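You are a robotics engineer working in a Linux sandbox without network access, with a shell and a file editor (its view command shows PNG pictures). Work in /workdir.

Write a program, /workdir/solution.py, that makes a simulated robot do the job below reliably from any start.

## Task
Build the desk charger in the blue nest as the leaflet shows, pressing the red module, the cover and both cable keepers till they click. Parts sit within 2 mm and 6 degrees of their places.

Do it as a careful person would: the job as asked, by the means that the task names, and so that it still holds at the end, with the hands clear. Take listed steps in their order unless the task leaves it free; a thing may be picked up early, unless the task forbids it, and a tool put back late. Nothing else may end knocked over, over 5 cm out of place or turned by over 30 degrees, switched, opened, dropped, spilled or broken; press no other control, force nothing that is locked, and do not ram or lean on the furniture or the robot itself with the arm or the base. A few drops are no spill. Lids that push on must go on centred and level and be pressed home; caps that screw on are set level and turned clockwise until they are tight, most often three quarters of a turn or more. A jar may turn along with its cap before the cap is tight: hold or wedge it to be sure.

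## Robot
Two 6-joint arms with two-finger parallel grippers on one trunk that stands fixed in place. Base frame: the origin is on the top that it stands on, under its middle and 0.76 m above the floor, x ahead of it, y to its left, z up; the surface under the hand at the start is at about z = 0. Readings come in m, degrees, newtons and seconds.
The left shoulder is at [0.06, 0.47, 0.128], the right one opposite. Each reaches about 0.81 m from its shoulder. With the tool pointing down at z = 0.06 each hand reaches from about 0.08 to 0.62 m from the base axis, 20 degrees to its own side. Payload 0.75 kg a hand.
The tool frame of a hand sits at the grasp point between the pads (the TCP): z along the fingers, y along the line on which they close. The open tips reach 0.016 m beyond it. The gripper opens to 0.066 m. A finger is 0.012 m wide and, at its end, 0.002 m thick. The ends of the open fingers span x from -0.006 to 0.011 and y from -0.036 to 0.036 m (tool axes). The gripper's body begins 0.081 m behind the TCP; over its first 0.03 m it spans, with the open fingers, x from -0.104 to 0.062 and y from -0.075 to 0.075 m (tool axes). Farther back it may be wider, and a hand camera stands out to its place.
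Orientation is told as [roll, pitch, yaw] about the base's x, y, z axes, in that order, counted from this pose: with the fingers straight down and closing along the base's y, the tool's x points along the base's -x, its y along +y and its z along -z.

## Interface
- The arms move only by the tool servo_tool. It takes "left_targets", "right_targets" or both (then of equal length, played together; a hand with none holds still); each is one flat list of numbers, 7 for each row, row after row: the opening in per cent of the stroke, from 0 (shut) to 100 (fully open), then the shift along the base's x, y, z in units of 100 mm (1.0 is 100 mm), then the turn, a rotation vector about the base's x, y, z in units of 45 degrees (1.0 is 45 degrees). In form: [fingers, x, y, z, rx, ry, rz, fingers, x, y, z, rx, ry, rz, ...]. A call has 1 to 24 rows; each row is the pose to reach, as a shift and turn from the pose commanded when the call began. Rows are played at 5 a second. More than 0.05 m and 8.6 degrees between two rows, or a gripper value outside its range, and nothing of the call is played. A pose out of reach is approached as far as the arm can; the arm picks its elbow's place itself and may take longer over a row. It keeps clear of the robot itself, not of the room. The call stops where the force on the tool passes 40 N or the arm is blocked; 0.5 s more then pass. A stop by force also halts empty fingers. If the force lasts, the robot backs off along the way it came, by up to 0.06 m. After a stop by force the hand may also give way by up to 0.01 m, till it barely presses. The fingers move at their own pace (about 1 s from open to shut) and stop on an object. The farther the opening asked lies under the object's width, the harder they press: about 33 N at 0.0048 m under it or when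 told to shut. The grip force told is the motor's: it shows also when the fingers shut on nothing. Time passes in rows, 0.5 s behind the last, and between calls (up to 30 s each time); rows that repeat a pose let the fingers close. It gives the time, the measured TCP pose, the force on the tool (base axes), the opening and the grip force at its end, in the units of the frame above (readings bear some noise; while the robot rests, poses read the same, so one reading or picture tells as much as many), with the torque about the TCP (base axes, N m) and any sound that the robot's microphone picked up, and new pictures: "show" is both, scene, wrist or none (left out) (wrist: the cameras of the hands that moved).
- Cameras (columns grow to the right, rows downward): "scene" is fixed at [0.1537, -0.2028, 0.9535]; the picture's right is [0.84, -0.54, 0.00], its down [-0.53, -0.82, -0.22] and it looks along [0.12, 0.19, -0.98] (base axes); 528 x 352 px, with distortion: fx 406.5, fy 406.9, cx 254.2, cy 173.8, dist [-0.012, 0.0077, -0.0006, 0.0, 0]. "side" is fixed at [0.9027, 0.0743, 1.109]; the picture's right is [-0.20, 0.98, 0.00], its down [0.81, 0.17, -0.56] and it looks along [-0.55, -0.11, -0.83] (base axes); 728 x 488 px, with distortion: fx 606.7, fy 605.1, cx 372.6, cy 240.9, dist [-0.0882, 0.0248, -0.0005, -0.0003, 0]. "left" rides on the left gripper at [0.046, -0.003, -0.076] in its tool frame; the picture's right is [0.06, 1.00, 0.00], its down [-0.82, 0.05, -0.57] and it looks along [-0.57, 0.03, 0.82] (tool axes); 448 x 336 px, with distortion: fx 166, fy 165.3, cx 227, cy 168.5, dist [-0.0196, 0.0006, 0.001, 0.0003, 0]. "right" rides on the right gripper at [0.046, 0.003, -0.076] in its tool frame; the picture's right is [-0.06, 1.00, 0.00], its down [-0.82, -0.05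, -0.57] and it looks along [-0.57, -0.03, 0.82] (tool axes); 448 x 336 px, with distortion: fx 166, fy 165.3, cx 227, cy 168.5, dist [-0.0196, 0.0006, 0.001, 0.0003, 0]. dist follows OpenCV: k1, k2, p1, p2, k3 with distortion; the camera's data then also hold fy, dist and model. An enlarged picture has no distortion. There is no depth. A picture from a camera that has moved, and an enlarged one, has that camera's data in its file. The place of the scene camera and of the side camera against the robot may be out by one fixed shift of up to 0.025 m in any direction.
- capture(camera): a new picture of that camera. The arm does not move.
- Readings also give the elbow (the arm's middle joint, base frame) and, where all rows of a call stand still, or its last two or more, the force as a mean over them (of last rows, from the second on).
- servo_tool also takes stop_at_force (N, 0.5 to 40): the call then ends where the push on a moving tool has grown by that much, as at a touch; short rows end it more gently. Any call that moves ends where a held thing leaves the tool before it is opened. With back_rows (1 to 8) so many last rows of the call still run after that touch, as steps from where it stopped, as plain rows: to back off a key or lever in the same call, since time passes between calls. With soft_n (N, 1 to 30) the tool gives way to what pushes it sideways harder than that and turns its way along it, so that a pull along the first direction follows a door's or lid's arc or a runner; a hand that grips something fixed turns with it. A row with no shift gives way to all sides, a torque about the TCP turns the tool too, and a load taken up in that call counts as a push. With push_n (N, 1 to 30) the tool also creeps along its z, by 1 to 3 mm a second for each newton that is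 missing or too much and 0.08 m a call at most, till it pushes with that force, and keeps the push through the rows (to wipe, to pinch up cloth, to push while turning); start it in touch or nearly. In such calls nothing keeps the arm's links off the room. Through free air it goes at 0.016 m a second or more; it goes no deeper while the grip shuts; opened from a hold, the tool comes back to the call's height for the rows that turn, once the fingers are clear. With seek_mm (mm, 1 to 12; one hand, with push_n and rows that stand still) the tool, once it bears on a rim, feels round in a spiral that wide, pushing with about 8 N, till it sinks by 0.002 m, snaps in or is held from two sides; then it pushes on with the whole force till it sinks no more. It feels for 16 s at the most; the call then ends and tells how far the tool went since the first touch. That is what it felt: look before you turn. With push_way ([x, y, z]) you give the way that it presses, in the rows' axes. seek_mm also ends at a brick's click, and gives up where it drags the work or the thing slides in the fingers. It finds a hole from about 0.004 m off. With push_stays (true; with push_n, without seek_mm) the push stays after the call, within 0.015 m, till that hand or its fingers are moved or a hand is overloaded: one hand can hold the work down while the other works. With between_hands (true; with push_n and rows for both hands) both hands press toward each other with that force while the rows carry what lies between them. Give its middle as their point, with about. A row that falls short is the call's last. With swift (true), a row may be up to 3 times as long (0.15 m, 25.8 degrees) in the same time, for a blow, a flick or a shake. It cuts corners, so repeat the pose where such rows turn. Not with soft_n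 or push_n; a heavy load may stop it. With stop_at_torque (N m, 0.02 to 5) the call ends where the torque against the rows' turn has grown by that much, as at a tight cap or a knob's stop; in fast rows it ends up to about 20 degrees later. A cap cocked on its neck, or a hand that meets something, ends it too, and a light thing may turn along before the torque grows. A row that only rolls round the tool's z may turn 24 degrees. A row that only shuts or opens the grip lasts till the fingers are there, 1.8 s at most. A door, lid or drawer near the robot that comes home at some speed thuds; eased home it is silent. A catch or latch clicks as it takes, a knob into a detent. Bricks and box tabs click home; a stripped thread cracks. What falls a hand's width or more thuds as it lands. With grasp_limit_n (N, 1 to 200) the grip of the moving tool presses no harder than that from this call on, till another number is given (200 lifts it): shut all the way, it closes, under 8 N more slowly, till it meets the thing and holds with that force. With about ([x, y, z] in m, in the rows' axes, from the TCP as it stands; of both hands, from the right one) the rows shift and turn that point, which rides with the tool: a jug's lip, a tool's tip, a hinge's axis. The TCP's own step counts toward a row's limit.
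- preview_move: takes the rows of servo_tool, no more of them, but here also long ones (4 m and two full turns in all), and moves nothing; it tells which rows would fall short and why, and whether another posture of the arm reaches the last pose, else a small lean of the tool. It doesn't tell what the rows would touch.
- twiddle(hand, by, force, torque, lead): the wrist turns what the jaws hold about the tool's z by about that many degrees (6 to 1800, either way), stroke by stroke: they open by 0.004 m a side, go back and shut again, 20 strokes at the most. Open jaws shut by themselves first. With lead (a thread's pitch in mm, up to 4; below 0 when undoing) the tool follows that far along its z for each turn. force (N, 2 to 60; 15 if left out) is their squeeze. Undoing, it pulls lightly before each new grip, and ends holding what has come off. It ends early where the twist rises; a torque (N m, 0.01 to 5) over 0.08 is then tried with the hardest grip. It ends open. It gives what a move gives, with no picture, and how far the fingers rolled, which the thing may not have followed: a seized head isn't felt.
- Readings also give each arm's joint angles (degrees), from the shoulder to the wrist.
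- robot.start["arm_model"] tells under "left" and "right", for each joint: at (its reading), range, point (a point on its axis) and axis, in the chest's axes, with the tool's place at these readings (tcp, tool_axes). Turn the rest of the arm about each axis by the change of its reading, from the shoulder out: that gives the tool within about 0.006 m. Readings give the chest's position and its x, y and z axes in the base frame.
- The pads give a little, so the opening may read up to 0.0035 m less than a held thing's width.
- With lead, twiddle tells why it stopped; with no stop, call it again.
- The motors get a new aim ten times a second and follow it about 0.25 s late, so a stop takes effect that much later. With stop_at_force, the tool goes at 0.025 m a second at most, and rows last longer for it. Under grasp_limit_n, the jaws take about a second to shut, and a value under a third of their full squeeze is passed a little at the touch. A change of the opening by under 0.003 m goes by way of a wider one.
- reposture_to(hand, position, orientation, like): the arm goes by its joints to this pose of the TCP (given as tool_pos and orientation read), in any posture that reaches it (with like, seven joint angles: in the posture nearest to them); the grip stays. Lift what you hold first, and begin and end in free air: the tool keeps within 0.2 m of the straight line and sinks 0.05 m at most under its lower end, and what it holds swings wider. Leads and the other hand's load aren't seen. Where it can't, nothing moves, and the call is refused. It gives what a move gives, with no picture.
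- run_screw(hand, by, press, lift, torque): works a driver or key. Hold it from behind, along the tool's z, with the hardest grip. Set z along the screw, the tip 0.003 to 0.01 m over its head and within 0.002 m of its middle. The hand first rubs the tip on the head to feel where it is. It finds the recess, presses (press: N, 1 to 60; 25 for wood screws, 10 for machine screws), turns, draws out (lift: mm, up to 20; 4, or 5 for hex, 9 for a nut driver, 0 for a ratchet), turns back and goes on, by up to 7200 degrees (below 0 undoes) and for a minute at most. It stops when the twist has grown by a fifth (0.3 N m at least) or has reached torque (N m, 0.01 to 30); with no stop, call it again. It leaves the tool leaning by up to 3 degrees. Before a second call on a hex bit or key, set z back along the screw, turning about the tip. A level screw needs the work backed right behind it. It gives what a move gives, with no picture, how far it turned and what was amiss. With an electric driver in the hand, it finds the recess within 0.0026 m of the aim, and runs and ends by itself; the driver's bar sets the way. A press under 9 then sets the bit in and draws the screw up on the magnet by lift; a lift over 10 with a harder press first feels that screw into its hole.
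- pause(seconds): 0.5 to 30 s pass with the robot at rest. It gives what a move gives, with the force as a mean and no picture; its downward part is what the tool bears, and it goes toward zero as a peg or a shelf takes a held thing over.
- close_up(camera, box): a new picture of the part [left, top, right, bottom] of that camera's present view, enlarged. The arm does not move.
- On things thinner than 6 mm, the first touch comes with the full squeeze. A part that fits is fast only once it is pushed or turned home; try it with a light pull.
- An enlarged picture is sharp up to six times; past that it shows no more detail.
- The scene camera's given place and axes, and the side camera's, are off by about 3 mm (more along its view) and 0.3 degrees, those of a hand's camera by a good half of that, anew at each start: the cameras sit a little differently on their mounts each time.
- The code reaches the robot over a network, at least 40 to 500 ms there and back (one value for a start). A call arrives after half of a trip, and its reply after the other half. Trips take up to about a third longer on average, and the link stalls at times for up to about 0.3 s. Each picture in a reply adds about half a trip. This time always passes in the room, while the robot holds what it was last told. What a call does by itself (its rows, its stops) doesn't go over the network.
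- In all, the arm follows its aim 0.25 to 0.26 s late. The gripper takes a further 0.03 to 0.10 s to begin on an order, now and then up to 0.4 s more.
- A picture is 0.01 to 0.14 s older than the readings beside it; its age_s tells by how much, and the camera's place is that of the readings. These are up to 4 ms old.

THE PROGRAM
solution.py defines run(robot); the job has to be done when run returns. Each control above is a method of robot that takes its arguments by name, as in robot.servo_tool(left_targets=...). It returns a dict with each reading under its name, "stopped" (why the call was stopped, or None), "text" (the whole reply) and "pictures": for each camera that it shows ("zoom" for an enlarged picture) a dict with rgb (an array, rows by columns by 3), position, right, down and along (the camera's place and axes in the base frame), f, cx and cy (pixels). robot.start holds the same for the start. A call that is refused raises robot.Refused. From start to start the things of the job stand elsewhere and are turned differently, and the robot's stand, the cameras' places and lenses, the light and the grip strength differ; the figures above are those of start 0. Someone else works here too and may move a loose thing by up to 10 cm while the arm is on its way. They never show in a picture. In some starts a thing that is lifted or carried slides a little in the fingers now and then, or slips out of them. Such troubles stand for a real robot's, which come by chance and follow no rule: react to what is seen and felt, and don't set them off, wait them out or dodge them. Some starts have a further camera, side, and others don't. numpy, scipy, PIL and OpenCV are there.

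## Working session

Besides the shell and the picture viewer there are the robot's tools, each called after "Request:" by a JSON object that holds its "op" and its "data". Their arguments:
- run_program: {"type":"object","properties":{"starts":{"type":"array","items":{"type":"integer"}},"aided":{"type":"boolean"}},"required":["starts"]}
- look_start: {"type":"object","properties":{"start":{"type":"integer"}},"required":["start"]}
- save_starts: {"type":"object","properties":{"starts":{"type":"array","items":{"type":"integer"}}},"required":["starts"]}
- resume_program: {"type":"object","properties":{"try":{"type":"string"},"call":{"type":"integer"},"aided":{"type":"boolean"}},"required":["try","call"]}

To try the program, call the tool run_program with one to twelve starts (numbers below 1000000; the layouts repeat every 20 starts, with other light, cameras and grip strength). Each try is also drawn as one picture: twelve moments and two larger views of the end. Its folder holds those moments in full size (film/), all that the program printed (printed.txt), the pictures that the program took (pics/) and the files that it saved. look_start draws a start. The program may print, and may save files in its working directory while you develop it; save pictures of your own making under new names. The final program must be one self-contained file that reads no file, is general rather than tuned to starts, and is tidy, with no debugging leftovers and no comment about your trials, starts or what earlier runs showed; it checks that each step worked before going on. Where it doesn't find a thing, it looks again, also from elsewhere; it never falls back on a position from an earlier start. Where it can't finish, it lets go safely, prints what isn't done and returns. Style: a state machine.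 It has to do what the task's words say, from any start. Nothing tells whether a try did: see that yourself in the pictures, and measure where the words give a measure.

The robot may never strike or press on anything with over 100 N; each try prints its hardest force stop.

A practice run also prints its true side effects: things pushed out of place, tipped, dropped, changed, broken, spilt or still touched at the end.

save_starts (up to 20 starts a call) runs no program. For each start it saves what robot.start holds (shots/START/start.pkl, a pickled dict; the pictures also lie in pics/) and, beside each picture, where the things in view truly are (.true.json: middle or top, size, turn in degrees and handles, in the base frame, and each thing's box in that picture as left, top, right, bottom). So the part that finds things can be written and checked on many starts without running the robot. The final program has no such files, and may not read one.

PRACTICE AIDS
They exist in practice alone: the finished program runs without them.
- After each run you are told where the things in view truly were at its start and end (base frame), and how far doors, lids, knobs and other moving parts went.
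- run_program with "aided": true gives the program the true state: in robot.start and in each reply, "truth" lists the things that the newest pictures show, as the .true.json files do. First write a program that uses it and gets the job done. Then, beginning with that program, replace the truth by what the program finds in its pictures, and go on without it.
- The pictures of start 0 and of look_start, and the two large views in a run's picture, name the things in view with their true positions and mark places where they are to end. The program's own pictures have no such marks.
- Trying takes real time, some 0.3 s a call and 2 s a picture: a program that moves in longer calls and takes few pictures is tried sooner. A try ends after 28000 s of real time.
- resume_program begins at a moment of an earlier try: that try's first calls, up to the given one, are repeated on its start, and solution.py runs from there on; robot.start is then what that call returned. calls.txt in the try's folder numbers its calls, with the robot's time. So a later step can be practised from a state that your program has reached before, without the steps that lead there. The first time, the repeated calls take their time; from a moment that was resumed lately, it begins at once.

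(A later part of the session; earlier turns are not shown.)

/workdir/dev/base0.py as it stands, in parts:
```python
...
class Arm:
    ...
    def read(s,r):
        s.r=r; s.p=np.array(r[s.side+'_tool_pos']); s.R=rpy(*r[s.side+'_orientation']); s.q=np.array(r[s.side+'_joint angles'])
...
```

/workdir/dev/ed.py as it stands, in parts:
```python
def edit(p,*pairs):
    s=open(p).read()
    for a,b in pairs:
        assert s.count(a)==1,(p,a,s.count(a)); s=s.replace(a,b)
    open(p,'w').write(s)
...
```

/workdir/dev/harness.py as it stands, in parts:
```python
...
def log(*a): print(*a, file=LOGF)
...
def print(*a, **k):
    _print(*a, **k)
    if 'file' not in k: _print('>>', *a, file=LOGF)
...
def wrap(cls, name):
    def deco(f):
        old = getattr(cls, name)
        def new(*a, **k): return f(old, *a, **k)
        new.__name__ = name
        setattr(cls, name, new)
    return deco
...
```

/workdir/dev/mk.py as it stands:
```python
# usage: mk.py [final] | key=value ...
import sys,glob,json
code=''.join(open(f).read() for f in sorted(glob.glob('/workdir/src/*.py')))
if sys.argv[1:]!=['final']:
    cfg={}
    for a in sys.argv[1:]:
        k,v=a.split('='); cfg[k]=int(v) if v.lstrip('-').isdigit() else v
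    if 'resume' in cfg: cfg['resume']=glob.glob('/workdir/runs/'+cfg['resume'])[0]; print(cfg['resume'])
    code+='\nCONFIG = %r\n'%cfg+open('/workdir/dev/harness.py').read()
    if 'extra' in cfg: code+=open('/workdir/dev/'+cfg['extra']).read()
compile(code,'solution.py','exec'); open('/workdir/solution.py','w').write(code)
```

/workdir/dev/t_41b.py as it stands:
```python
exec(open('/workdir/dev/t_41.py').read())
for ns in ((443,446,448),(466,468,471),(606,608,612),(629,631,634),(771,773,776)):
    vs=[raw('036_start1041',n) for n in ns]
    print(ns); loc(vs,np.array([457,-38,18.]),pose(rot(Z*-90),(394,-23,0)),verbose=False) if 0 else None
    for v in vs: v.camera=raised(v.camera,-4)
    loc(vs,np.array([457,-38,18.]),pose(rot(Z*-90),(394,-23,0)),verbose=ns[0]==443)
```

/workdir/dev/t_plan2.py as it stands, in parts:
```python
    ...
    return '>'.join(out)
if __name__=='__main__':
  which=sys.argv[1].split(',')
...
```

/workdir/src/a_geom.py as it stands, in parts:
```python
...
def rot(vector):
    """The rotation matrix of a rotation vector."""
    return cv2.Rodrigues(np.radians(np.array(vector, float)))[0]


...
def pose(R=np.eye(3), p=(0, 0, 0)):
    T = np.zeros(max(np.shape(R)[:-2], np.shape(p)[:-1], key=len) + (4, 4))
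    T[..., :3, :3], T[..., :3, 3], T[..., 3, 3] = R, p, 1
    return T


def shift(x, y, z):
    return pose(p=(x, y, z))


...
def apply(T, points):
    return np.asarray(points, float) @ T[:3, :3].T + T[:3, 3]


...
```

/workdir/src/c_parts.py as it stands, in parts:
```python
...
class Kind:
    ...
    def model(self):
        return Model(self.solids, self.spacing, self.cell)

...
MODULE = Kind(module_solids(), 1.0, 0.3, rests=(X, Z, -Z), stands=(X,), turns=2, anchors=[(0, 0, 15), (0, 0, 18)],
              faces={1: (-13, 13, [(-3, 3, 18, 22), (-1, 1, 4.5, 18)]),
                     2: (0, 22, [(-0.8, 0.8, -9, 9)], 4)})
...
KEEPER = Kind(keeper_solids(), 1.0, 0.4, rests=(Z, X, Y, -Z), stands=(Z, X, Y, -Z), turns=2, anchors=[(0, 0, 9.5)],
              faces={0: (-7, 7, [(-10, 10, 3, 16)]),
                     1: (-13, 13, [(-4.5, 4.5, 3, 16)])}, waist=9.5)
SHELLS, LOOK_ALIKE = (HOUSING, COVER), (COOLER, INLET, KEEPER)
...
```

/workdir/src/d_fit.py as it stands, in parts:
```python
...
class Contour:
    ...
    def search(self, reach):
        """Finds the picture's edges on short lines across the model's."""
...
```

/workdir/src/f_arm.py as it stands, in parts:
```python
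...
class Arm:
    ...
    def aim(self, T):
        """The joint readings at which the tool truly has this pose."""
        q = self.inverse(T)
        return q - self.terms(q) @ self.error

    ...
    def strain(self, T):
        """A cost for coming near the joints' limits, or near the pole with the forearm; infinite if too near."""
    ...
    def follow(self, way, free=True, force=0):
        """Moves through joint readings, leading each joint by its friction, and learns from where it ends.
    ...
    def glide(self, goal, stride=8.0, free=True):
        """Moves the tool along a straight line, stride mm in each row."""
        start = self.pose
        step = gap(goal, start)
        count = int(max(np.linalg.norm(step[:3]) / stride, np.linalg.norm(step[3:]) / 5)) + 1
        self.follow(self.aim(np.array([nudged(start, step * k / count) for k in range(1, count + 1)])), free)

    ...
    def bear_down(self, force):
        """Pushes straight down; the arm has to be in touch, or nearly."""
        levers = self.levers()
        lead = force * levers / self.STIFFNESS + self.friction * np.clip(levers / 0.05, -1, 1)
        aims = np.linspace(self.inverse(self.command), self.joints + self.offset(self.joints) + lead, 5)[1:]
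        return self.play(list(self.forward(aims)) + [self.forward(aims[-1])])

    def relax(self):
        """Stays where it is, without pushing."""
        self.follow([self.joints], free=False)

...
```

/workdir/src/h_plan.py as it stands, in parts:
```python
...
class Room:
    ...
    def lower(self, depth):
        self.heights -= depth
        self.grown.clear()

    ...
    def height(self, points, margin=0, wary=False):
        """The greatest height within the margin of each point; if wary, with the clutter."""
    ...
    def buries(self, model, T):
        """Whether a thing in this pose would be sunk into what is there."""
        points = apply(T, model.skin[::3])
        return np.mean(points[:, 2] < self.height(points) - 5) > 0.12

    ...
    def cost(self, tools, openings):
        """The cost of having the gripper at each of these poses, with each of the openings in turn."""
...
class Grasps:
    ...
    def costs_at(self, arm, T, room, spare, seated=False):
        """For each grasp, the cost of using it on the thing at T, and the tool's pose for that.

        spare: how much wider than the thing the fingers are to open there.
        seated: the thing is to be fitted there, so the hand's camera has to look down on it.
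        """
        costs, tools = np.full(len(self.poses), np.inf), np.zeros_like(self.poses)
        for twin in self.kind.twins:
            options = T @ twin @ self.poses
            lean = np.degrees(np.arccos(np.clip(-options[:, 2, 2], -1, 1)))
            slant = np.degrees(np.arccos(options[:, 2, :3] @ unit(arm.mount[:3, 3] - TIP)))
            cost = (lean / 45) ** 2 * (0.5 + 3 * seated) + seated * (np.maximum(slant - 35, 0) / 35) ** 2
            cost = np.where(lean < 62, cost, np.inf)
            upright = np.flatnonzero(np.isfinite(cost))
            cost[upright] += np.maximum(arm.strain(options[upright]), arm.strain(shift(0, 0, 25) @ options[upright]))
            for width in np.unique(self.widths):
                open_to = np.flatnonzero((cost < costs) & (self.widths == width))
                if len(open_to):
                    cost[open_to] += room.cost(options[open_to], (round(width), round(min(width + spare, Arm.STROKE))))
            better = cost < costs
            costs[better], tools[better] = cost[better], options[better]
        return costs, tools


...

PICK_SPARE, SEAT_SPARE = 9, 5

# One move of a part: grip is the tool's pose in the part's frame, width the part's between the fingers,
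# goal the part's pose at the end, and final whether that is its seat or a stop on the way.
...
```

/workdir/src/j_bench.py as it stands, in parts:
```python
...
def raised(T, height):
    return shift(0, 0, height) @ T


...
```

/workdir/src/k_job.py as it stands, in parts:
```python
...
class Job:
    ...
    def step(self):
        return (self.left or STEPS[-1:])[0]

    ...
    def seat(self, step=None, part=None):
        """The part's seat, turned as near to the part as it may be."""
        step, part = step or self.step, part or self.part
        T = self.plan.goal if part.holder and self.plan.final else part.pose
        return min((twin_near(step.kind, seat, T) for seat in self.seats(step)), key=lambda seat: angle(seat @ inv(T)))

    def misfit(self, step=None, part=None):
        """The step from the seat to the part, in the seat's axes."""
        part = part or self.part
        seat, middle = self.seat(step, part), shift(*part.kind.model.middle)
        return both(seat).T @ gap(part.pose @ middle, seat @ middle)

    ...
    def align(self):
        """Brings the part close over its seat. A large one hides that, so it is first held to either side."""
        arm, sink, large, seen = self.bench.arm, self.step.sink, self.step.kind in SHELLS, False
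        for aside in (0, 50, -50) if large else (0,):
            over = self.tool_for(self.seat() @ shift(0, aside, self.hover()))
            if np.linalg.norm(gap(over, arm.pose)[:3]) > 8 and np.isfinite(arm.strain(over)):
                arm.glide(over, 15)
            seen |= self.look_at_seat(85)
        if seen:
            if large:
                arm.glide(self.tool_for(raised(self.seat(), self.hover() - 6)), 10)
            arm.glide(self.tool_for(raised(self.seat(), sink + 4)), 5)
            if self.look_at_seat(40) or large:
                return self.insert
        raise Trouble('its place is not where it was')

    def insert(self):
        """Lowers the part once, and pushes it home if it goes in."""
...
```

```bash
cd /workdir; cat > dev/snaps.py <<'E'
import re,glob,sys
import numpy as np
which=sys.argv[1]
for f in sorted(glob.glob('runs/03[2-5]*/log.txt')):
    L=open(f).read().split('\n'); cur=None
    for i,l in enumerate(L):
        if l.startswith('STATE'): cur=l; s=i
        if "'snap'" in l and which in cur:
            e=next(k for k in range(i,len(L)) if L[k].startswith('STATE'))
            row=[]
            for m in L[s:e]:
                if 'SOUND' in m: row.append(re.search("'(\w+)'}",m).group(1).upper())
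                g=re.search(r'(mv \d+ . \w+ to|bear \d+) \[(.*?)\].*F \[(.*?)\]',m)
                if g: row.append(('b'+g.group(1)[5:]+':' if 'bear' in m else '')+'%.1f(%.0f)'%(float(g.group(2).split()[2]),float(g.group(3).split()[2])))
            e2=next((k for k in range(e+1,len(L)) if L[k].startswith('STATE')),len(L))
            mis=[m for m in L[e:e2] if 'misfit' in m]
            print(f[5:-8],' '.join(row[-8:-2]),'| z',mis[-1].replace('[',' ').split()[3] if mis else None)
E
python dev/snaps.py module | head -50; echo; python dev/snaps.py second | head -30
```

```text
032_start301 57.9(-1) 56.4(-2) 50.9(-1) SNAP 50.1(-0) 50.2(-1) | z -0.56
032_start303 56.5(-2) 57.5(-0) 50.4(-1) SNAP 49.5(-0) 49.5(0) | z -0.43
032_start304 57.0(-0) 55.9(-2) 52.3(0) SNAP 50.4(0) 50.5(-0) | z 0.02
032_start306 58.1(-0) 57.1(-1) 51.4(-2) SNAP 49.8(-0) 49.7(-1) | z -0.22
032_start315 56.9(-0) 50.0(-1) 50.1(1) SNAP b3:48.9(8) 48.9(-0) | z -0.8
032_start325 60.6(-1) 60.5(1) SNAP b3:60.4(9) POP 60.5(-0) | z 0.91
032_start327 62.6(-2) 63.0(-2) 58.0(-2) SNAP 56.9(-1) 57.1(-1) | z -0.26
032_start329 56.6(1) 54.3(-3) 50.8(0) SNAP 49.5(-2) 49.9(-1) | z -0.54
032_start331 53.8(-1) 54.9(-2) 50.6(-1) SNAP 48.9(2) 49.0(0) | z -0.14
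032_start333 55.6(-2) 56.4(-2) SNAP 50.5(-2) 50.2(3) 50.6(3) | z -0.15
032_start334 57.5(-1) 58.1(-3) SNAP 52.6(-2) 51.6(2) 51.7(-2) | z -0.14
032_start336 56.2(-1) 57.1(1) SNAP 50.2(-3) 50.0(0) 49.9(0) | z -0.25
033_start1000 60.4(-2) SNAP 51.4(-1) 51.1(3) 51.1(2) | z -0.62
033_start1001 61.0(1) SNAP 53.7(-0) 52.6(-0) 52.7(-2) | z -0.66
033_start1002 66.3(-2) 59.4(-2) SNAP 57.7(-1) 57.7(0) | z -0.81
033_start1003 65.2(-2) 58.3(-1) 57.9(-1) SNAP b3:56.6(7) 57.1(2) | z -0.4
033_start1004 54.9(-0) 49.9(-2) 50.0(0) SNAP b3:48.8(8) 49.0(-1) | z -0.16
033_start1005 56.6(-1) 57.2(-1) SNAP 50.5(-2) 50.4(1) 50.5(0) | z -0.33
033_start1006 57.1(-2) 52.2(-2) 50.7(-0) SNAP b3:49.6(4) 49.7(-2) | z -0.28
033_start1007 64.1(-1) 63.3(-1) 57.6(-3) SNAP 55.8(-2) 56.0(-3) | z -0.53
033_start1008 58.4(-1) 56.7(-3) 52.3(-1) SNAP 50.8(-1) 50.8(-0) | z -0.18
033_start1009 55.5(-1) 56.8(0) SNAP 49.9(-1) 49.6(1) 49.5(2) | z -0.63
033_start1010 60.4(-1) 59.3(0) 52.1(-2) SNAP 50.8(-2) 50.8(-2) | z -0.54
033_start1011 63.9(-1) 57.3(-2) 56.5(1) SNAP b3:55.5(9) 55.7(-2) | z 0.04
034_start1012 56.0(-3) 58.2(-1) SNAP 50.0(-2) 50.1(1) 50.1(1) | z -0.25
034_start1013 56.1(-2) 58.0(1) SNAP 51.0(0) 50.3(0) 51.0(3) | z -0.08
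034_start1014 55.3(0) 56.9(1) SNAP 51.1(-1) 49.6(-1) 49.6(-0) | z -0.32
034_start1015 55.6(-3) 52.0(2) 50.1(-0) SNAP b3:49.4(5) 49.5(0) | z -0.63
034_start1016 57.2(-3) SNAP 51.0(-1) 49.5(2) 50.0(0) | z -0.37
034_start1017 57.6(-0) 51.2(-2) SNAP 50.3(-3) 50.2(0) | z -0.34
034_start1018 57.3(-1) 52.2(-1) SNAP 51.2(0) 51.2(-0) | z -0.24
034_start1019 57.5(0) 51.7(0) 50.5(0) SNAP b3:49.2(7) 50.6(0) | z -0.22
034_start1020 56.2(-4) 61.3(-1) SNAP 53.3(3) 53.2(1) 53.3(-1) | z -0.3
034_start1021 58.8(-2) 51.9(-2) 51.6(-1) SNAP b3:50.6(5) 51.1(-1) | z -0.63
034_start1022 64.5(-0) 58.9(-3) 58.1(-0) SNAP b3:56.8(5) 57.0(-1) | z -0.23
034_start1023 65.6(-1) 59.0(-1) 59.3(0) SNAP b3:58.0(8) 58.1(-2) | z -0.13
035_start1018 58.2(0) 51.7(-1) 51.5(-0) SNAP b3:50.6(9) 50.6(-1) | z -0.2
035_start1021 58.2(-1) SNAP 52.3(-3) 51.7(-1) 51.6(-0) | z -0.46
035_start1024 56.5(-1) 50.8(-2) 50.0(0) SNAP b3:49.2(7) 49.3(-1) | z -0.07
035_start1025 57.0(-2) 52.6(-1) 52.2(-0) SNAP b3:51.0(4) 51.0(-3) | z -0.53
035_start1026 57.7(0) 57.0(-2) SNAP 52.3(-2) 51.9(3) 52.0(-1) | z 0.05
035_start1027 63.2(0) 63.8(-0) 57.4(-0) SNAP 56.3(-1) 56.4(-1) | z -0.26
035_start1028 58.8(-1) 52.5(-1) 51.5(1) SNAP b3:50.5(8) 50.6(-1) | z -0.04
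035_start1029 60.3(1) 56.9(-2) 53.0(-3) SNAP 52.6(1) 52.2(-2) | z -0.79
035_start1030 58.4(-1) 57.4(-3) 50.9(-2) SNAP 50.0(-1) 50.0(-2) | z -0.47
035_start1031 58.4(1) 57.3(-1) 51.4(0) SNAP 50.1(-0) 50.1(-2) | z 0.02
035_start1032 56.5(-3) 57.1(-2) 51.5(-2) SNAP 50.3(-1) 50.4(-1) | z -0.17
035_start1033 56.5(-1) 55.9(-2) SNAP 50.3(-2) 49.8(1) 49.7(-1) | z -0.47

032_start301 77.6(-1) 77.0(-1) SNAP 73.4(0) 73.4(3) 73.5(-2) | z 0.34
032_start303 76.6(-2) 77.0(-1) SNAP 72.0(-0) 71.8(1) 71.9(-1) | z 0.62
032_start304 79.9(0) SNAP 75.0(3) 74.9(2) 75.0(-2) | z 0.34
032_start315 76.1(-0) 75.8(-0) SNAP 71.0(-1) 70.9(-3) 71.9(-5) | z 0.47
032_start325 75.5(-2) 75.8(-1) SNAP 71.5(0) 71.4(-1) 71.4(1) | z 0.86
032_start327 77.0(-0) SNAP 72.5(0) 72.5(-0) 72.6(-0) | z 0.42
032_start329 76.9(-2) SNAP 73.6(1) 74.6(-5) 77.0(-4) | z 0.84
032_start331 78.4(-1) 76.8(-1) SNAP 73.3(2) 73.3(3) 73.3(-1) | z 0.42
032_start333 78.9(-2) SNAP 72.7(-1) 72.4(0) 72.5(-0) | z 0.25
032_start334 75.2(-2) 75.2(-2) SNAP 72.5(0) 72.5(2) 73.1(0) | z 0.51
032_start336 77.8(-2) 78.2(-2) SNAP 72.8(-1) 72.8(-0) 73.5(-1) | z 0.67
033_start1000 79.0(-1) 79.0(-2) SNAP 74.0(1) 74.0(1) 74.1(-0) | z 0.09
033_start1001 78.1(-2) 78.1(0) SNAP 72.6(-0) 72.5(5) 72.6(-2) | z 0.03
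033_start1002 77.8(0) 77.8(-1) SNAP 73.9(0) 73.9(1) 73.9(3) | z 0.41
033_start1003 76.0(-0) SNAP 70.9(2) 70.8(3) 70.9(0) | z 0.64
033_start1004 77.8(-3) 78.2(-3) SNAP 73.3(6) 73.3(3) 73.5(1) | z 0.69
033_start1005 73.8(-2) 77.0(3) SNAP 70.7(-3) 70.6(4) 70.7(-1) | z 0.52
033_start1006 77.0(-2) 78.9(-0) SNAP 73.4(2) 73.3(5) 73.4(-0) | z 0.25
033_start1007 77.5(-2) SNAP 73.2(1) 73.1(2) 73.2(-1) | z 0.61
033_start1008 77.7(1) SNAP 73.0(-5) 72.5(-5) 72.2(0) 72.3(-1) | z 0.72
033_start1009 75.5(1) 74.9(1) 73.8(-3) SNAP 72.9(4) 73.2(-2) | z 0.04
033_start1010 74.5(-1) 75.3(0) SNAP 71.3(0) 71.5(0) 71.5(-3) | z 0.47
033_start1011 76.7(-2) 78.4(-0) SNAP 72.9(1) 72.9(1) 72.8(3) | z 0.58
034_start1012 75.8(-0) 76.1(-1) SNAP 73.2(3) 73.2(1) 73.2(-2) | z 0.86
034_start1013 78.3(-1) SNAP 72.7(-2) 72.6(2) 72.7(-2) | z -0.04
034_start1014 80.9(0) 81.5(-3) SNAP 74.8(1) 74.8(3) 75.3(-4) | z 0.41
034_start1015 73.6(3) 73.6(-0) 73.8(1) SNAP b3:72.7(8) 74.0(-5) | z 0.32
034_start1016 75.5(-4) 76.0(-2) SNAP 72.8(1) 72.7(6) 72.7(-1) | z 0.66
034_start1017 76.9(0) 76.2(1) SNAP 71.0(1) 71.0(1) 71.0(0) | z 0.82
034_start1018 75.3(2) 75.4(0) SNAP 72.2(1) 71.4(0) 71.5(-3) | z 0.7/workdir/dev/snaps.py:12: SyntaxWarning: invalid escape sequence '\w'
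  if 'SOUND' in m: row.append(re.search("'(\w+)'}",m).group(1).upper())
/workdir/dev/snaps.py:12: SyntaxWarning: invalid escape sequence '\w'
  if 'SOUND' in m: row.append(re.search("'(\w+)'}",m).group(1).upper())
```

```bash
cd /workdir; cat dev/ed.py; cat > /tmp/e1.py <<'E'
import sys; sys.path.insert(0,'/workdir/dev')
from ed import edit
edit('/workdir/src/h_plan.py',
("self.height(points) - 5) > 0.12","self.height(points) - max(5, 0.075 * model.size)) > 0.12"),
("""            cost[upright] += np.maximum(arm.strain(options[upright]), arm.strain(shift(0, 0, 25) @ options[upright]))
""","""            cost[upright] += np.maximum(arm.strain(options[upright]), arm.strain(shift(0, 0, 25) @ options[upright]))
            for aside in PEEKS if seated and self.kind in SHELLS else ():
                peeking = shift(*T[:3, :3] @ (0, aside, 45)) @ options[upright]
                cost[upright] += np.minimum(arm.strain(peeking), 4) / len(PEEKS)
"""),
("PICK_SPARE, SEAT_SPARE = 9, 5\n","PICK_SPARE, SEAT_SPARE = 9, 5\nPEEKS = 0, 50, -50  # how far aside a large part is held, so that the hand's camera sees its seat\n"))
edit('/workdir/src/k_job.py',
("for aside in (0, 50, -50) if large else (0,):","for aside in PEEKS if large else (0,):"))
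E
python /tmp/e1.py; export OMP_NUM_THREADS=1 OPENBLAS_NUM_THREADS=1; cat dev/rep.py | head -20; (timeout 500 python dev/t_41b.py 2>&1 | tail -20)
```

```text
def edit(p,*pairs):
    s=open(p).read()
    for a,b in pairs:
        assert s.count(a)==1,(p,a,s.count(a)); s=s.replace(a,b)
    open(p,'w').write(s)
def between(p,a,b,new):
    s=open(p).read(); i=s.index(a); j=s.index(b,i) if b else len(s); open(p,'w').write(s[:i]+new+s[j:])
# offline replay helpers
import sys,re
sys.path.insert(0,'/workdir/dev')
from lab import *
exec(src())
np.set_printoptions(precision=2,suppress=True,linewidth=170)
KINDS={k:v for k,v in list(globals().items()) if isinstance(v,Kind)}
TRUE={'HOUSING':'lower housing','BOARD':'main board','GUIDE':'light guide','COOLER':'cooling block','MODULE':'control module','INLET':'mains inlet','ORANGE_PORT':'orange port block','BLUE_PORT':'blue port block','COVER':'top cover','KEEPER':'cable keeper','NEST':'assembly nest'}
def load(run,n):
    f='/workdir/runs/%s/v/%04d'%(run,n); d=pickle.load(open(f+'.pkl','rb'))
    v=View(dict(rgb=np.array(Image.open(f+'.png').convert('RGB')).astype(np.float32),f=d['f'],cx=d['centre'][0],cy=d['centre'][1]),d['camera']); v.d=d; v.name=run[4:]+':%d'%n
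    return v
def block(v,skip,fingers=True):
    d=v.d
    v.blockers=[(FINGERS[s].model,d['tool']@shift(0,s*d['width']/2,0)) for s in SIDES]*fingers
    v.blockers+=[(KINDS[n].model,T) for k,(n,T,*_) in enumerate(d['things']) if k!=skip and np.linalg.norm(T[:3,3]-d['things'][skip][1][:3,3])<(KINDS[n].model.size/2+70)]
def room_of(d,skip):
    th=[Thing(KINDS[n],T) for k,(n,T,h,_) in enumerate(d['things']) if k!=skip and not h]
    return Room(th[0],th[1:],np.zeros(Room.SHAPE,np.float32))
def truth_of(v,name,near):
(443, 446, 448)
   0.41 yaw -90 [z17.5 t1.2 s0.71]
   0.32 yaw 90 [z20.5 t2.6 s0.61]
   0.89 yaw -90 [z17.6 t1.2 s0.71] [z14.1 t0.6 s0.82]
   0.68 yaw 90 [z18.1 t2.1 s0.60] [z14.3 t0.3 s0.69]
  adopt 2 [(np.float64(17.6), 1.2), (np.float64(14.1), 0.6)]
  -> True
(466, 468, 471)
  adopt 2 [(np.float64(15.5), 0.9), (np.float64(18.2), 1.2)]
  -> True
(606, 608, 612)
  adopt 2 [(np.float64(15.7), 1.3), (np.float64(17.6), 0.5)]
  -> True
(629, 631, 634)
  adopt 2 [(np.float64(15.8), 1.8), (np.float64(17.4), 0.2)]
  -> True
(771, 773, 776)
  adopt 2 [(np.float64(15.6), 1.8), (np.float64(19.2), 1.5)]
  -> True
```

```bash
cd /workdir; export OMP_NUM_THREADS=1 OPENBLAS_NUM_THREADS=1; (timeout 560 python dev/t_plan2.py HOUSING,COVER 0 1 2 3 4 5 6 7 8 9 > /tmp/p_a.txt 2>&1 &  timeout 560 python dev/t_plan2.py HOUSING,COVER 10 11 12 13 14 15 16 17 18 19 > /tmp/p_b.txt 2>&1; wait); cat /tmp/p_a.txt /tmp/p_b.txt
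```

```text
0 nest 190,-75 yaw 104 HOU 2.7l27/14 | COV 0.1r6/0
0 nest 190,-75 yaw -75 HOU 3.7l26/14 | COV 0.1r6/0
1 nest 226,-28 yaw 94 HOU 0.2l0/0 | COV 0.7r15/15
1 nest 226,-28 yaw -85 HOU 0.2l0/0 | COV 0.7r15/14
2 nest 190,-14 yaw 84 HOU 0.2l0/0 | COV 0.6r13/15
2 nest 190,-14 yaw -95 HOU 0.2l0/0 | COV 0.7r13/14
3 nest 170,-93 yaw 160 HOU 0.9r15/14 | COV 0.1r0/0
3 nest 170,-93 yaw -19 HOU 0.8r15/15 | COV 0.1r0/0
4 nest 184,-33 yaw 20 HOU 0.4l0/0 | COV 0.7r14/14
4 nest 184,-33 yaw -159 HOU 0.4l0/0 | COV 0.7r14/15
5 nest 188,-107 yaw 67 HOU 0.8r15/14 | COV 0.1r0/0
5 nest 188,-107 yaw -112 HOU 0.8r15/15 | COV 0.1r0/0
6 nest 188,125 yaw 29 HOU 0.2l0/0 | COV 0.3l0/0
6 nest 188,125 yaw -150 HOU 0.2l0/0 | COV 0.3l0/0
7 nest 179,-134 yaw 104 HOU 2.2r29/29 | COV 0.1r0/0
7 nest 179,-134 yaw -75 HOU 1.1l15/14 | COV 0.1r0/0
8 nest 186,89 yaw 20 HOU 1.1l2/0 | COV 0.3l1/0
8 nest 186,89 yaw -159 HOU 1.1l2/0 | COV 0.3l1/0
9 nest 182,48 yaw 95 HOU 0.2l0/0 | COV 0.2l0/0
9 nest 182,48 yaw -84 HOU 0.2l0/0 | COV 0.3l0/0
10 nest 188,-68 yaw 116 HOU 1.6l0/0 | COV 0.2r2/0
10 nest 188,-68 yaw -63 HOU 0.8l14/15 | COV 0.2r2/0
11 nest 195,67 yaw -5 HOU 0.2l2/0 | COV 0.3l0/0
11 nest 195,67 yaw 174 HOU 0.2l2/0 | COV 0.3l0/0
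12 nest 210,-9 yaw 83 HOU 0.2l0/0 | COV 0.7r14/14
12 nest 210,-9 yaw -96 HOU 0.2l0/0 | COV 0.7r14/15
13 nest 230,89 yaw 88 HOU 0.2l1/0 | COV 0.2l1/0
13 nest 230,89 yaw -91 HOU 0.2l1/0 | COV 0.3l1/0
14 nest 175,-53 yaw 74 HOU 0.3l0/0 | COV 1.2r14/15
14 nest 175,-53 yaw -105 HOU 0.3l0/0 | COV 0.7l15/15
15 nest 187,-93 yaw 61 HOU 2.1l14/15 | COV 0.7r14/15
15 nest 187,-93 yaw -118 HOU 0.9l15/15 | COV 0.7r14/14
16 nest 175,-26 yaw 83 HOU 0.2l0/0 | COV 0.7r16/14
16 nest 175,-26 yaw -96 HOU 0.2l0/0 | COV 0.7r16/15
17 nest 170,-55 yaw 84 HOU 1.4l0/0 | COV 0.2r0/0
17 nest 170,-55 yaw -95 HOU 0.8l14/15 | COV 0.2r0/0
18 nest 180,58 yaw 21 HOU 0.2l0/0 | COV 0.2l1/0
18 nest 180,58 yaw -158 HOU 0.2l0/0 | COV 0.2l1/0
19 nest 202,98 yaw 69 HOU 0.2l0/0 | COV 2.1l30/30
19 nest 202,98 yaw -110 HOU 0.2l0/0 | COV 0.7r14/15
```

```bash
cd /workdir; export OMP_NUM_THREADS=1 OPENBLAS_NUM_THREADS=1; grep -n "def src" -A4 dev/lab.py; sed 's/^if __name__/PEEKS=()\nif __name__/' dev/t_plan2.py > /tmp/t_old.py; (timeout 560 python /tmp/t_old.py HOUSING,COVER 0 1 2 3 4 5 6 7 8 9 > /tmp/o_a.txt 2>&1 &  timeout 560 python /tmp/t_old.py HOUSING,COVER 10 11 12 13 14 15 16 17 18 19 > /tmp/o_b.txt 2>&1; wait); paste <(cat /tmp/o_a.txt /tmp/o_b.txt) <(cat /tmp/p_a.txt /tmp/p_b.txt | sed 's/.*HOU/ => HOU/')
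```

```text
5:def src(*names):
6-    return ''.join(open(f).read() for f in sorted(glob.glob('/workdir/src/*.py')) if not names or os.path.basename(f)[0] in names)
7-def logs(pat):
8-    out=[]
9-    for d in sorted(glob.glob('/workdir/runs/'+pat)):
0 nest 190,-75 yaw 104 HOU 2.7l27/14 | COV 0.1r6/0	 => HOU 2.7l27/14 | COV 0.1r6/0
0 nest 190,-75 yaw -75 HOU 3.7l26/14 | COV 0.1r6/0	 => HOU 3.7l26/14 | COV 0.1r6/0
1 nest 226,-28 yaw 94 HOU 0.2l0/0 | COV 0.7r15/15	 => HOU 0.2l0/0 | COV 0.7r15/15
1 nest 226,-28 yaw -85 HOU 0.2l0/0 | COV 0.7r15/14	 => HOU 0.2l0/0 | COV 0.7r15/14
2 nest 190,-14 yaw 84 HOU 0.2l0/0 | COV 0.6r13/15	 => HOU 0.2l0/0 | COV 0.6r13/15
2 nest 190,-14 yaw -95 HOU 0.2l0/0 | COV 0.7r13/14	 => HOU 0.2l0/0 | COV 0.7r13/14
3 nest 170,-93 yaw 160 HOU 0.9r15/14 | COV 0.1r0/0	 => HOU 0.9r15/14 | COV 0.1r0/0
3 nest 170,-93 yaw -19 HOU 0.8r15/15 | COV 0.1r0/0	 => HOU 0.8r15/15 | COV 0.1r0/0
4 nest 184,-33 yaw 20 HOU 0.2l0/0 | COV 0.7r14/14	 => HOU 0.4l0/0 | COV 0.7r14/14
4 nest 184,-33 yaw -159 HOU 0.2l0/0 | COV 0.7r14/15	 => HOU 0.4l0/0 | COV 0.7r14/15
5 nest 188,-107 yaw 67 HOU 0.8r15/14 | COV 0.1r0/0	 => HOU 0.8r15/14 | COV 0.1r0/0
5 nest 188,-107 yaw -112 HOU 0.8r15/15 | COV 0.1r0/0	 => HOU 0.8r15/15 | COV 0.1r0/0
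6 nest 188,125 yaw 29 HOU 0.2l0/0 | COV 0.3l0/0	 => HOU 0.2l0/0 | COV 0.3l0/0
6 nest 188,125 yaw -150 HOU 0.2l0/0 | COV 0.3l0/0	 => HOU 0.2l0/0 | COV 0.3l0/0
7 nest 179,-134 yaw 104 HOU 2.2r29/29 | COV 0.1r0/0	 => HOU 2.2r29/29 | COV 0.1r0/0
7 nest 179,-134 yaw -75 HOU 0.8l15/14 | COV 0.1r0/0	 => HOU 1.1l15/14 | COV 0.1r0/0
8 nest 186,89 yaw 20 HOU 1.1l2/0 | COV 0.3l1/0	 => HOU 1.1l2/0 | COV 0.3l1/0
8 nest 186,89 yaw -159 HOU 1.1l2/0 | COV 0.3l1/0	 => HOU 1.1l2/0 | COV 0.3l1/0
9 nest 182,48 yaw 95 HOU 0.2l0/0 | COV 0.2l0/0	 => HOU 0.2l0/0 | COV 0.2l0/0
9 nest 182,48 yaw -84 HOU 0.2l0/0 | COV 0.3l0/0	 => HOU 0.2l0/0 | COV 0.3l0/0
10 nest 188,-68 yaw 116 HOU 1.3l0/0 | COV 0.2r2/0	 => HOU 1.6l0/0 | COV 0.2r2/0
10 nest 188,-68 yaw -63 HOU 0.8l14/15 | COV 0.2r2/0	 => HOU 0.8l14/15 | COV 0.2r2/0
11 nest 195,67 yaw -5 HOU 0.2l2/0 | COV 0.3l0/0	 => HOU 0.2l2/0 | COV 0.3l0/0
11 nest 195,67 yaw 174 HOU 0.2l2/0 | COV 0.3l0/0	 => HOU 0.2l2/0 | COV 0.3l0/0
12 nest 210,-9 yaw 83 HOU 0.2l0/0 | COV 0.6r14/14	 => HOU 0.2l0/0 | COV 0.7r14/14
12 nest 210,-9 yaw -96 HOU 0.2l0/0 | COV 0.7r14/15	 => HOU 0.2l0/0 | COV 0.7r14/15
13 nest 230,89 yaw 88 HOU 0.2l1/0 | COV 0.2l1/0	 => HOU 0.2l1/0 | COV 0.2l1/0
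13 nest 230,89 yaw -91 HOU 0.2l1/0 | COV 0.2l1/0	 => HOU 0.2l1/0 | COV 0.3l1/0
14 nest 175,-53 yaw 74 HOU 0.2l0/0 | COV 1.2r14/15	 => HOU 0.3l0/0 | COV 1.2r14/15
14 nest 175,-53 yaw -105 HOU 0.2l0/0 | COV 0.7l15/15	 => HOU 0.3l0/0 | COV 0.7l15/15
15 nest 187,-93 yaw 61 HOU 0.7l0/0 | COV 0.7r14/15	 => HOU 2.1l14/15 | COV 0.7r14/15
15 nest 187,-93 yaw -118 HOU 0.7l0/0 | COV 0.7r14/14	 => HOU 0.9l15/15 | COV 0.7r14/14
16 nest 175,-26 yaw 83 HOU 0.2l0/0 | COV 0.7r16/14	 => HOU 0.2l0/0 | COV 0.7r16/14
16 nest 175,-26 yaw -96 HOU 0.2l0/0 | COV 0.7r16/15	 => HOU 0.2l0/0 | COV 0.7r16/15
17 nest 170,-55 yaw 84 HOU 1.4l0/0 | COV 0.2r0/0	 => HOU 1.4l0/0 | COV 0.2r0/0
17 nest 170,-55 yaw -95 HOU 0.8l14/15 | COV 0.2r0/0	 => HOU 0.8l14/15 | COV 0.2r0/0
18 nest 180,58 yaw 21 HOU 0.2l0/0 | COV 0.2l1/0	 => HOU 0.2l0/0 | COV 0.2l1/0
18 nest 180,58 yaw -158 HOU 0.2l0/0 | COV 0.2l1/0	 => HOU 0.2l0/0 | COV 0.2l1/0
19 nest 202,98 yaw 69 HOU 0.2l0/0 | COV 2.1l30/30	 => HOU 0.2l0/0 | COV 2.1l30/30
19 nest 202,98 yaw -110 HOU 0.2l0/0 | COV 0.7r14/15	 => HOU 0.2l0/0 | COV 0.7r14/15
```

```bash
cd /workdir; cat > dev/pop.py <<'E'

# practice: how the catches pop and click again
DONE = set()
@wrap(Link, '__call__')
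def _(old, link, control, **k):
    r = old(link, control, **k)
    if r.get('heard'): log('   TEXT', [l for l in r['text'].split('\n') if 'hear' in l.lower() or 'sound' in l.lower()])
    return r
@wrap(Job, 'let_go')
def _(old, job, spare):
    b, arm = job.bench, job.bench.arm
    if spare == SEAT_SPARE and job.step.kind in (MODULE, KEEPER) and job.step.name not in DONE and job.misfit()[2] < 1.5:
        DONE.add(job.step.name)
        home = arm.pose; seat = job.seat(); mid = apply(seat, (0, 0, 2))
        def about(axis, a): return shift(*mid) @ pose(rot(seat[:3, :3] @ axis * a)) @ shift(*-mid)
        trials = [('lift', lambda k: shift(0, 0, 1.2 * k)), ('tiltx', lambda k: shift(0, 0, 0.4 * k) @ about(X, 2.0 * k)), ('tilty', lambda k: shift(0, 0, 0.4 * k) @ about(Y, 2.0 * k)),
                  ('twist', lambda k: about(Z, 2.5 * k))]
        for name, f in trials[:1] * 2 if job.step.kind is MODULE else trials:
            c = b.robot.clicks
            log('TRIAL', job.step.name, name)
            for k in range(1, 6):
                arm.glide(f(k) @ home, 1.5, free=False)
                if b.robot.clicks != c: print('POP', job.step.name, name, k); break
            popped = b.robot.clicks < c
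            arm.glide(raised(home, -1), 1.5, free=False)
            for force in (3, 6, 10) if popped else (3,):
                arm.bear_down(force)
                if b.robot.clicks >= c: break
            if popped: print('  again', b.robot.clicks - c, force)
            arm.relax()
        if job.step.kind is MODULE:
            log('TRIAL both in one call')
            way = [raised(home, h) for h in (1, 2, 3, 4, 4, 4, 4, 3, 2, 1, 0, -1, -2, -3, -4, -4, -4)]
            arm.follow(arm.aim(np.array(way)), free=False)
            print('BOTH', ROBOT.last.get('heard'))
            arm.bear_down(6); print('  then', ROBOT.last.get('heard'))
    return old(job, spare)
E
export OMP_NUM_THREADS=1 OPENBLAS_NUM_THREADS=1; python dev/mk.py limit=2400 skip=2_3_5_6_7 extra=pop.py
```

```text
(no output)
```

Request:
{"op": "run_program", "data": {"starts": [1040,340,345,351]}}

```text
start 1040: the program ran to its end; ended at 785 s after 378 calls; force stops 0; side effects: none; picture: runs/037_start1040/film.png
truly, at the start (base frame, m): assembly nest middle [0.19, -0.075, 0.011], turned -76.0 degrees; lower housing middle [0.46, 0.158, 0.021], turned 179.0 degrees; main board middle [0.517, -0.119, 0.018], turned -81.0 degrees; mains inlet middle [0.254, 0.15, 0.011], turned 110.0 degrees; blue port block middle [0.517, -0.065, 0.009], turned 6.0 degrees; orange port block middle [0.362, 0.066, 0.023], turned 162.0 degrees; cooling block middle [0.379, -0.142, 0.021], turned -90.0 degrees; light guide middle [0.277, 0.058, 0.016], turned 4.0 degrees; control module middle [0.202, 0.063, 0.003], turned -66.0 degrees; top cover middle [0.277, -0.224, 0.013], turned 178.0 degrees; cable keeper middle [0.445, -0.027, 0.02], turned -50.0 degrees; cable keeper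 middle [0.348, -0.014, 0.02], turned 127.0 degrees; feeder side door middle [0.445, -0.459, 0.271], turned to 0.0 degrees (shut 0.0, open 110.0); kit tray middle [0.395, -0.022, 0.006], turned -90.0 degrees; torn foam tray middle [0.446, -0.294, 0.01], turned -105.0 degrees; closing jig middle [0.33, 0.22, 0.021], turned -90.0 degrees
truly, at the end (base frame, m): assembly nest middle [0.19, -0.074, 0.011], turned -76.0 degrees; lower housing middle [0.189, -0.07, 0.029], turned -76.0 degrees; main board middle [0.189, -0.07, 0.035], turned -76.0 degrees; mains inlet middle [0.254, 0.15, 0.011], turned 110.0 degrees; blue port block middle [0.517, -0.065, 0.009], turned 6.0 degrees; orange port block middle [0.362, 0.066, 0.023], turned 162.0 degrees; cooling block middle [0.379, -0.142, 0.021], turned -90.0 degrees; light guide middle [0.277, 0.058, 0.016], turned 4.0 degrees; control module middle [0.192, -0.082, 0.037], turned 104.0 degrees; top cover middle [0.189, -0.071, 0.045], turned -76.0 degrees; cable keeper middle [0.181, -0.04, 0.061], turned -75.0 degrees; cable keeper middle [0.187, -0.064, 0.059], turned 104.0 degrees; usb test plug middle [0.203, 0.525, 0.004], turned -90.0 degrees; fitted charger board middle [0.267, 0.436, 0.01], turned -105.0 degrees; charger middle [0.278, 0.433, 0.01], turned -105.0 degrees; fitted charger board middle [0.291, 0.334, 0.01], turned -50.0 degrees
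truly, parts that move: feeder side door turns from 0 (shut) to 110 (open) degrees: 0 at the start, 0 to 0 on the way, 0 at the end; direction switch slides from 0 (shut) to 12 (open) mm: 0 at the start, 0 to 0 on the way, 0 at the end
BOTH None
  then None
first cable keeper: the work is not where it was
second cable keeper: it does not sit in its place
The charger is built.
END done 6 calls 378 t=784 real=1248 cpu=99

start 340: the program ran to its end; ended at 718 s after 406 calls; force stops 0; side effects: none; picture: runs/037_start340/film.png
truly, at the start (base frame, m): assembly nest middle [0.19, -0.075, 0.011], turned -76.0 degrees; lower housing middle [0.46, 0.158, 0.021], turned 179.0 degrees; main board middle [0.517, -0.119, 0.018], turned -81.0 degrees; mains inlet middle [0.254, 0.15, 0.011], turned 110.0 degrees; blue port block middle [0.517, -0.065, 0.009], turned 6.0 degrees; orange port block middle [0.362, 0.066, 0.023], turned 162.0 degrees; cooling block middle [0.379, -0.142, 0.021], turned -90.0 degrees; light guide middle [0.277, 0.058, 0.016], turned 4.0 degrees; control module middle [0.202, 0.063, 0.003], turned -66.0 degrees; top cover middle [0.277, -0.224, 0.013], turned 178.0 degrees; cable keeper middle [0.445, -0.027, 0.02], turned -50.0 degrees; cable keeper middle [0.348, -0.014, 0.02], turned 127.0 degrees; feeder side door middle [0.445, -0.459, 0.271], turned to 0.0 degrees (shut 0.0, open 110.0); torn foam tray middle [0.446, -0.294, 0.01], turned -105.0 degrees; kit tray middle [0.395, -0.022, 0.006], turned -90.0 degrees; closing jig middle [0.33, 0.22, 0.021], turned -90.0 degrees
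truly, at the end (base frame, m): assembly nest middle [0.19, -0.074, 0.011], turned -75.0 degrees; lower housing middle [0.19, -0.074, 0.026], turned -76.0 degrees; main board middle [0.19, -0.074, 0.033], turned -75.0 degrees; mains inlet middle [0.254, 0.15, 0.011], turned 110.0 degrees; blue port block middle [0.517, -0.065, 0.009], turned 6.0 degrees; orange port block middle [0.361, 0.066, 0.023], turned 162.0 degrees; cooling block middle [0.379, -0.142, 0.021], turned -90.0 degrees; light guide middle [0.277, 0.058, 0.016], turned 4.0 degrees; control module middle [0.193, -0.087, 0.035], turned 105.0 degrees; top cover middle [0.19, -0.074, 0.042], turned -75.0 degrees; cable keeper middle [0.182, -0.043, 0.057], turned -75.0 degrees; cable keeper middle [0.188, -0.067, 0.057], turned 105.0 degrees; usb test plug middle [0.203, 0.525, 0.004], turned -90.0 degrees; charger middle [0.278, 0.433, 0.01], turned -105.0 degrees; fitted charger board middle [0.291, 0.334, 0.01], turned -50.0 degrees; tester power button middle [0.244, 0.575, 0.027], slid to -0.0 (shut 0.0, open 0.003)
truly, parts that move: feeder side door turns from 0 (shut) to 110 (open) degrees: 0 at the start, 0 to 0 on the way, 0 at the end; tester power button slides from 0 (shut) to 3 (open) mm: -0 at the start, -0 to -0 on the way, -0 at the end
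BOTH None
  then None
The charger is built.
END done 6 calls 406 t=718 real=1184 cpu=86

start 345: the program ran to its end; ended at 746 s after 364 calls; force stops 0; side effects: none; picture: runs/037_start345/film.png
truly, at the start (base frame, m): assembly nest middle [0.188, -0.107, 0.011], turned -112.0 degrees; lower housing middle [0.446, -0.02, 0.022], turned -16.0 degrees; main board middle [0.455, -0.25, 0.022], turned -90.0 degrees; mains inlet middle [0.414, 0.086, 0.011], turned -151.0 degrees; blue port block middle [0.262, -0.266, 0.011], turned 136.0 degrees; orange port block middle [0.521, -0.161, 0.011], turned 145.0 degrees; cooling block middle [0.385, -0.157, 0.017], turned -18.0 degrees; light guide middle [0.22, 0.042, 0.016], turned -46.0 degrees; control module middle [0.27, -0.08, 0.003], turned -12.0 degrees; top cover middle [0.457, -0.138, 0.018], turned -90.0 degrees; cable keeper middle [0.534, 0.102, 0.008], turned 161.0 degrees; cable keeper middle [0.266, -0.375, 0.008], turned 106.0 degrees; closing jig middle [0.33, 0.12, 0.021], turned -90.0 degrees; screwed charger board middle [0.475, 0.12, 0.02], turned -80.0 degrees; fitted charger board middle [0.291, 0.234, 0.01], turned -50.0 degrees; charger middle [0.3, 0.242, 0.01], turned -50.0 degrees
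truly, at the end (base frame, m): assembly nest middle [0.188, -0.107, 0.011], turned -112.0 degrees; lower housing middle [0.188, -0.106, 0.026], turned 67.0 degrees; main board middle [0.188, -0.107, 0.033], turned 67.0 degrees; mains inlet middle [0.414, 0.086, 0.011], turned -151.0 degrees; blue port block middle [0.262, -0.266, 0.011], turned 136.0 degrees; orange port block middle [0.521, -0.161, 0.011], turned 145.0 degrees; cooling block middle [0.385, -0.157, 0.017], turned -115.0 degrees; light guide middle [0.22, 0.042, 0.016], turned -46.0 degrees; control module middle [0.193, -0.095, 0.035], turned -114.0 degrees; top cover middle [0.188, -0.106, 0.042], turned 68.0 degrees; cable keeper middle [0.185, -0.114, 0.057], turned 67.0 degrees; cable keeper middle [0.175, -0.136, 0.057], turned -112.0 degrees; usb test plug middle [0.203, 0.425, 0.004], turned -90.0 degrees; tester power button middle [0.244, 0.475, 0.027], slid to -0.0 (shut 0.0, open 0.003); test button middle [0.244, 0.522, 0.027], slid to -0.0 (shut 0.0, open 0.003); fitted charger board middle [0.267, 0.336, 0.01], turned -105.0 degrees
truly, parts that move: feeder side door turns from 0 (shut) to 110 (open) degrees: 0 at the start, 0 to 0 on the way, 0 at the end; tester power button slides from 0 (shut) to 3 (open) mm: -0 at the start, -0 to -0 on the way, -0 at the end; test button slides from 0 (shut) to 3 (open) mm: -0 at the start, -0 to -0 on the way, -0 at the end
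BOTH None
  then None
The charger is built.
END done 6 calls 364 t=745 real=1205 cpu=74

start 351: the program ran to its end; ended at 1407 s after 723 calls; force stops 0; side effects: none; picture: runs/037_start351/film.png
truly, at the start (base frame, m): assembly nest middle [0.195, 0.067, 0.011], turned 174.0 degrees; lower housing middle [0.435, 0.219, 0.022], turned 178.0 degrees; main board middle [0.455, -0.05, 0.022], turned -90.0 degrees; mains inlet middle [0.227, 0.198, 0.011], turned -109.0 degrees; blue port block middle [0.365, 0.003, 0.023], turned -26.0 degrees; orange port block middle [0.518, -0.057, 0.011], turned 20.0 degrees; cooling block middle [0.27, -0.098, 0.005], turned -150.0 degrees; light guide middle [0.269, -0.034, 0.006], turned 90.0 degrees; control module middle [0.213, 0.25, 0.003], turned -116.0 degrees; top cover middle [0.457, 0.062, 0.018], turned -90.0 degrees; cable keeper middle [0.218, -0.093, 0.008], turned 174.0 degrees; cable keeper middle [0.399, 0.114, 0.02], turned 168.0 degrees; kit tray middle [0.395, 0.078, 0.006], turned -90.0 degrees; torn foam tray middle [0.446, -0.194, 0.01], turned -105.0 degrees; closing jig middle [0.33, 0.32, 0.021], turned -90.0 degrees; screwed charger board middle [0.475, 0.32, 0.02], turned -80.0 degrees
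truly, at the end (base frame, m): assembly nest middle [0.195, 0.067, 0.011], turned 174.0 degrees; lower housing middle [0.195, 0.071, 0.029], turned -5.0 degrees; main board middle [0.195, 0.07, 0.035], turned -5.0 degrees; mains inlet middle [0.227, 0.198, 0.011], turned -109.0 degrees; blue port block middle [0.367, 0.004, 0.023], turned -26.0 degrees; orange port block middle [0.518, -0.057, 0.011], turned 20.0 degrees; cooling block middle [0.276, -0.092, 0.005], turned -150.0 degrees; light guide middle [0.269, -0.034, 0.006], turned 90.0 degrees; control module middle [0.208, 0.068, 0.038], turned 175.0 degrees; top cover middle [0.195, 0.069, 0.045], turned -4.0 degrees; cable keeper middle [0.187, 0.068, 0.059], turned 176.0 degrees; cable keeper middle [0.4, 0.116, 0.02], turned 168.0 degrees; electric screwdriver middle [0.268, -0.37, 0.02], turned -33.0 degrees
truly, parts that move: feeder side door turns from 0 (shut) to 110 (open) degrees: 0 at the start, 0 to 0 on the way, 0 at the end; direction switch slides from 0 (shut) to 12 (open) mm: 0 at the start, 0 to 0 on the way, 0 at the end
BOTH None
  then None
first cable keeper: the work is not where it was
second cable keeper: something is in the way of the fingers
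second cable keeper: something is in the way of the fingers
second cable keeper: it is no longer where it was seen
second cable keeper: something is in the way of the fingers
second cable keeper: something is in the way of the fingers
second cable keeper: something is in the way of the fingers
second cable keeper: the fingers did not close on it as planned
second cable keeper: something is in the way of the fingers
second cable keeper: something is in the way of the fingers
second cable keeper: the fingers did not close on it as planned
second cable keeper: it is no longer where it was seen
Not fitted: second cable keeper
END done 5 calls 723 t=1407 real=2133 cpu=197
```

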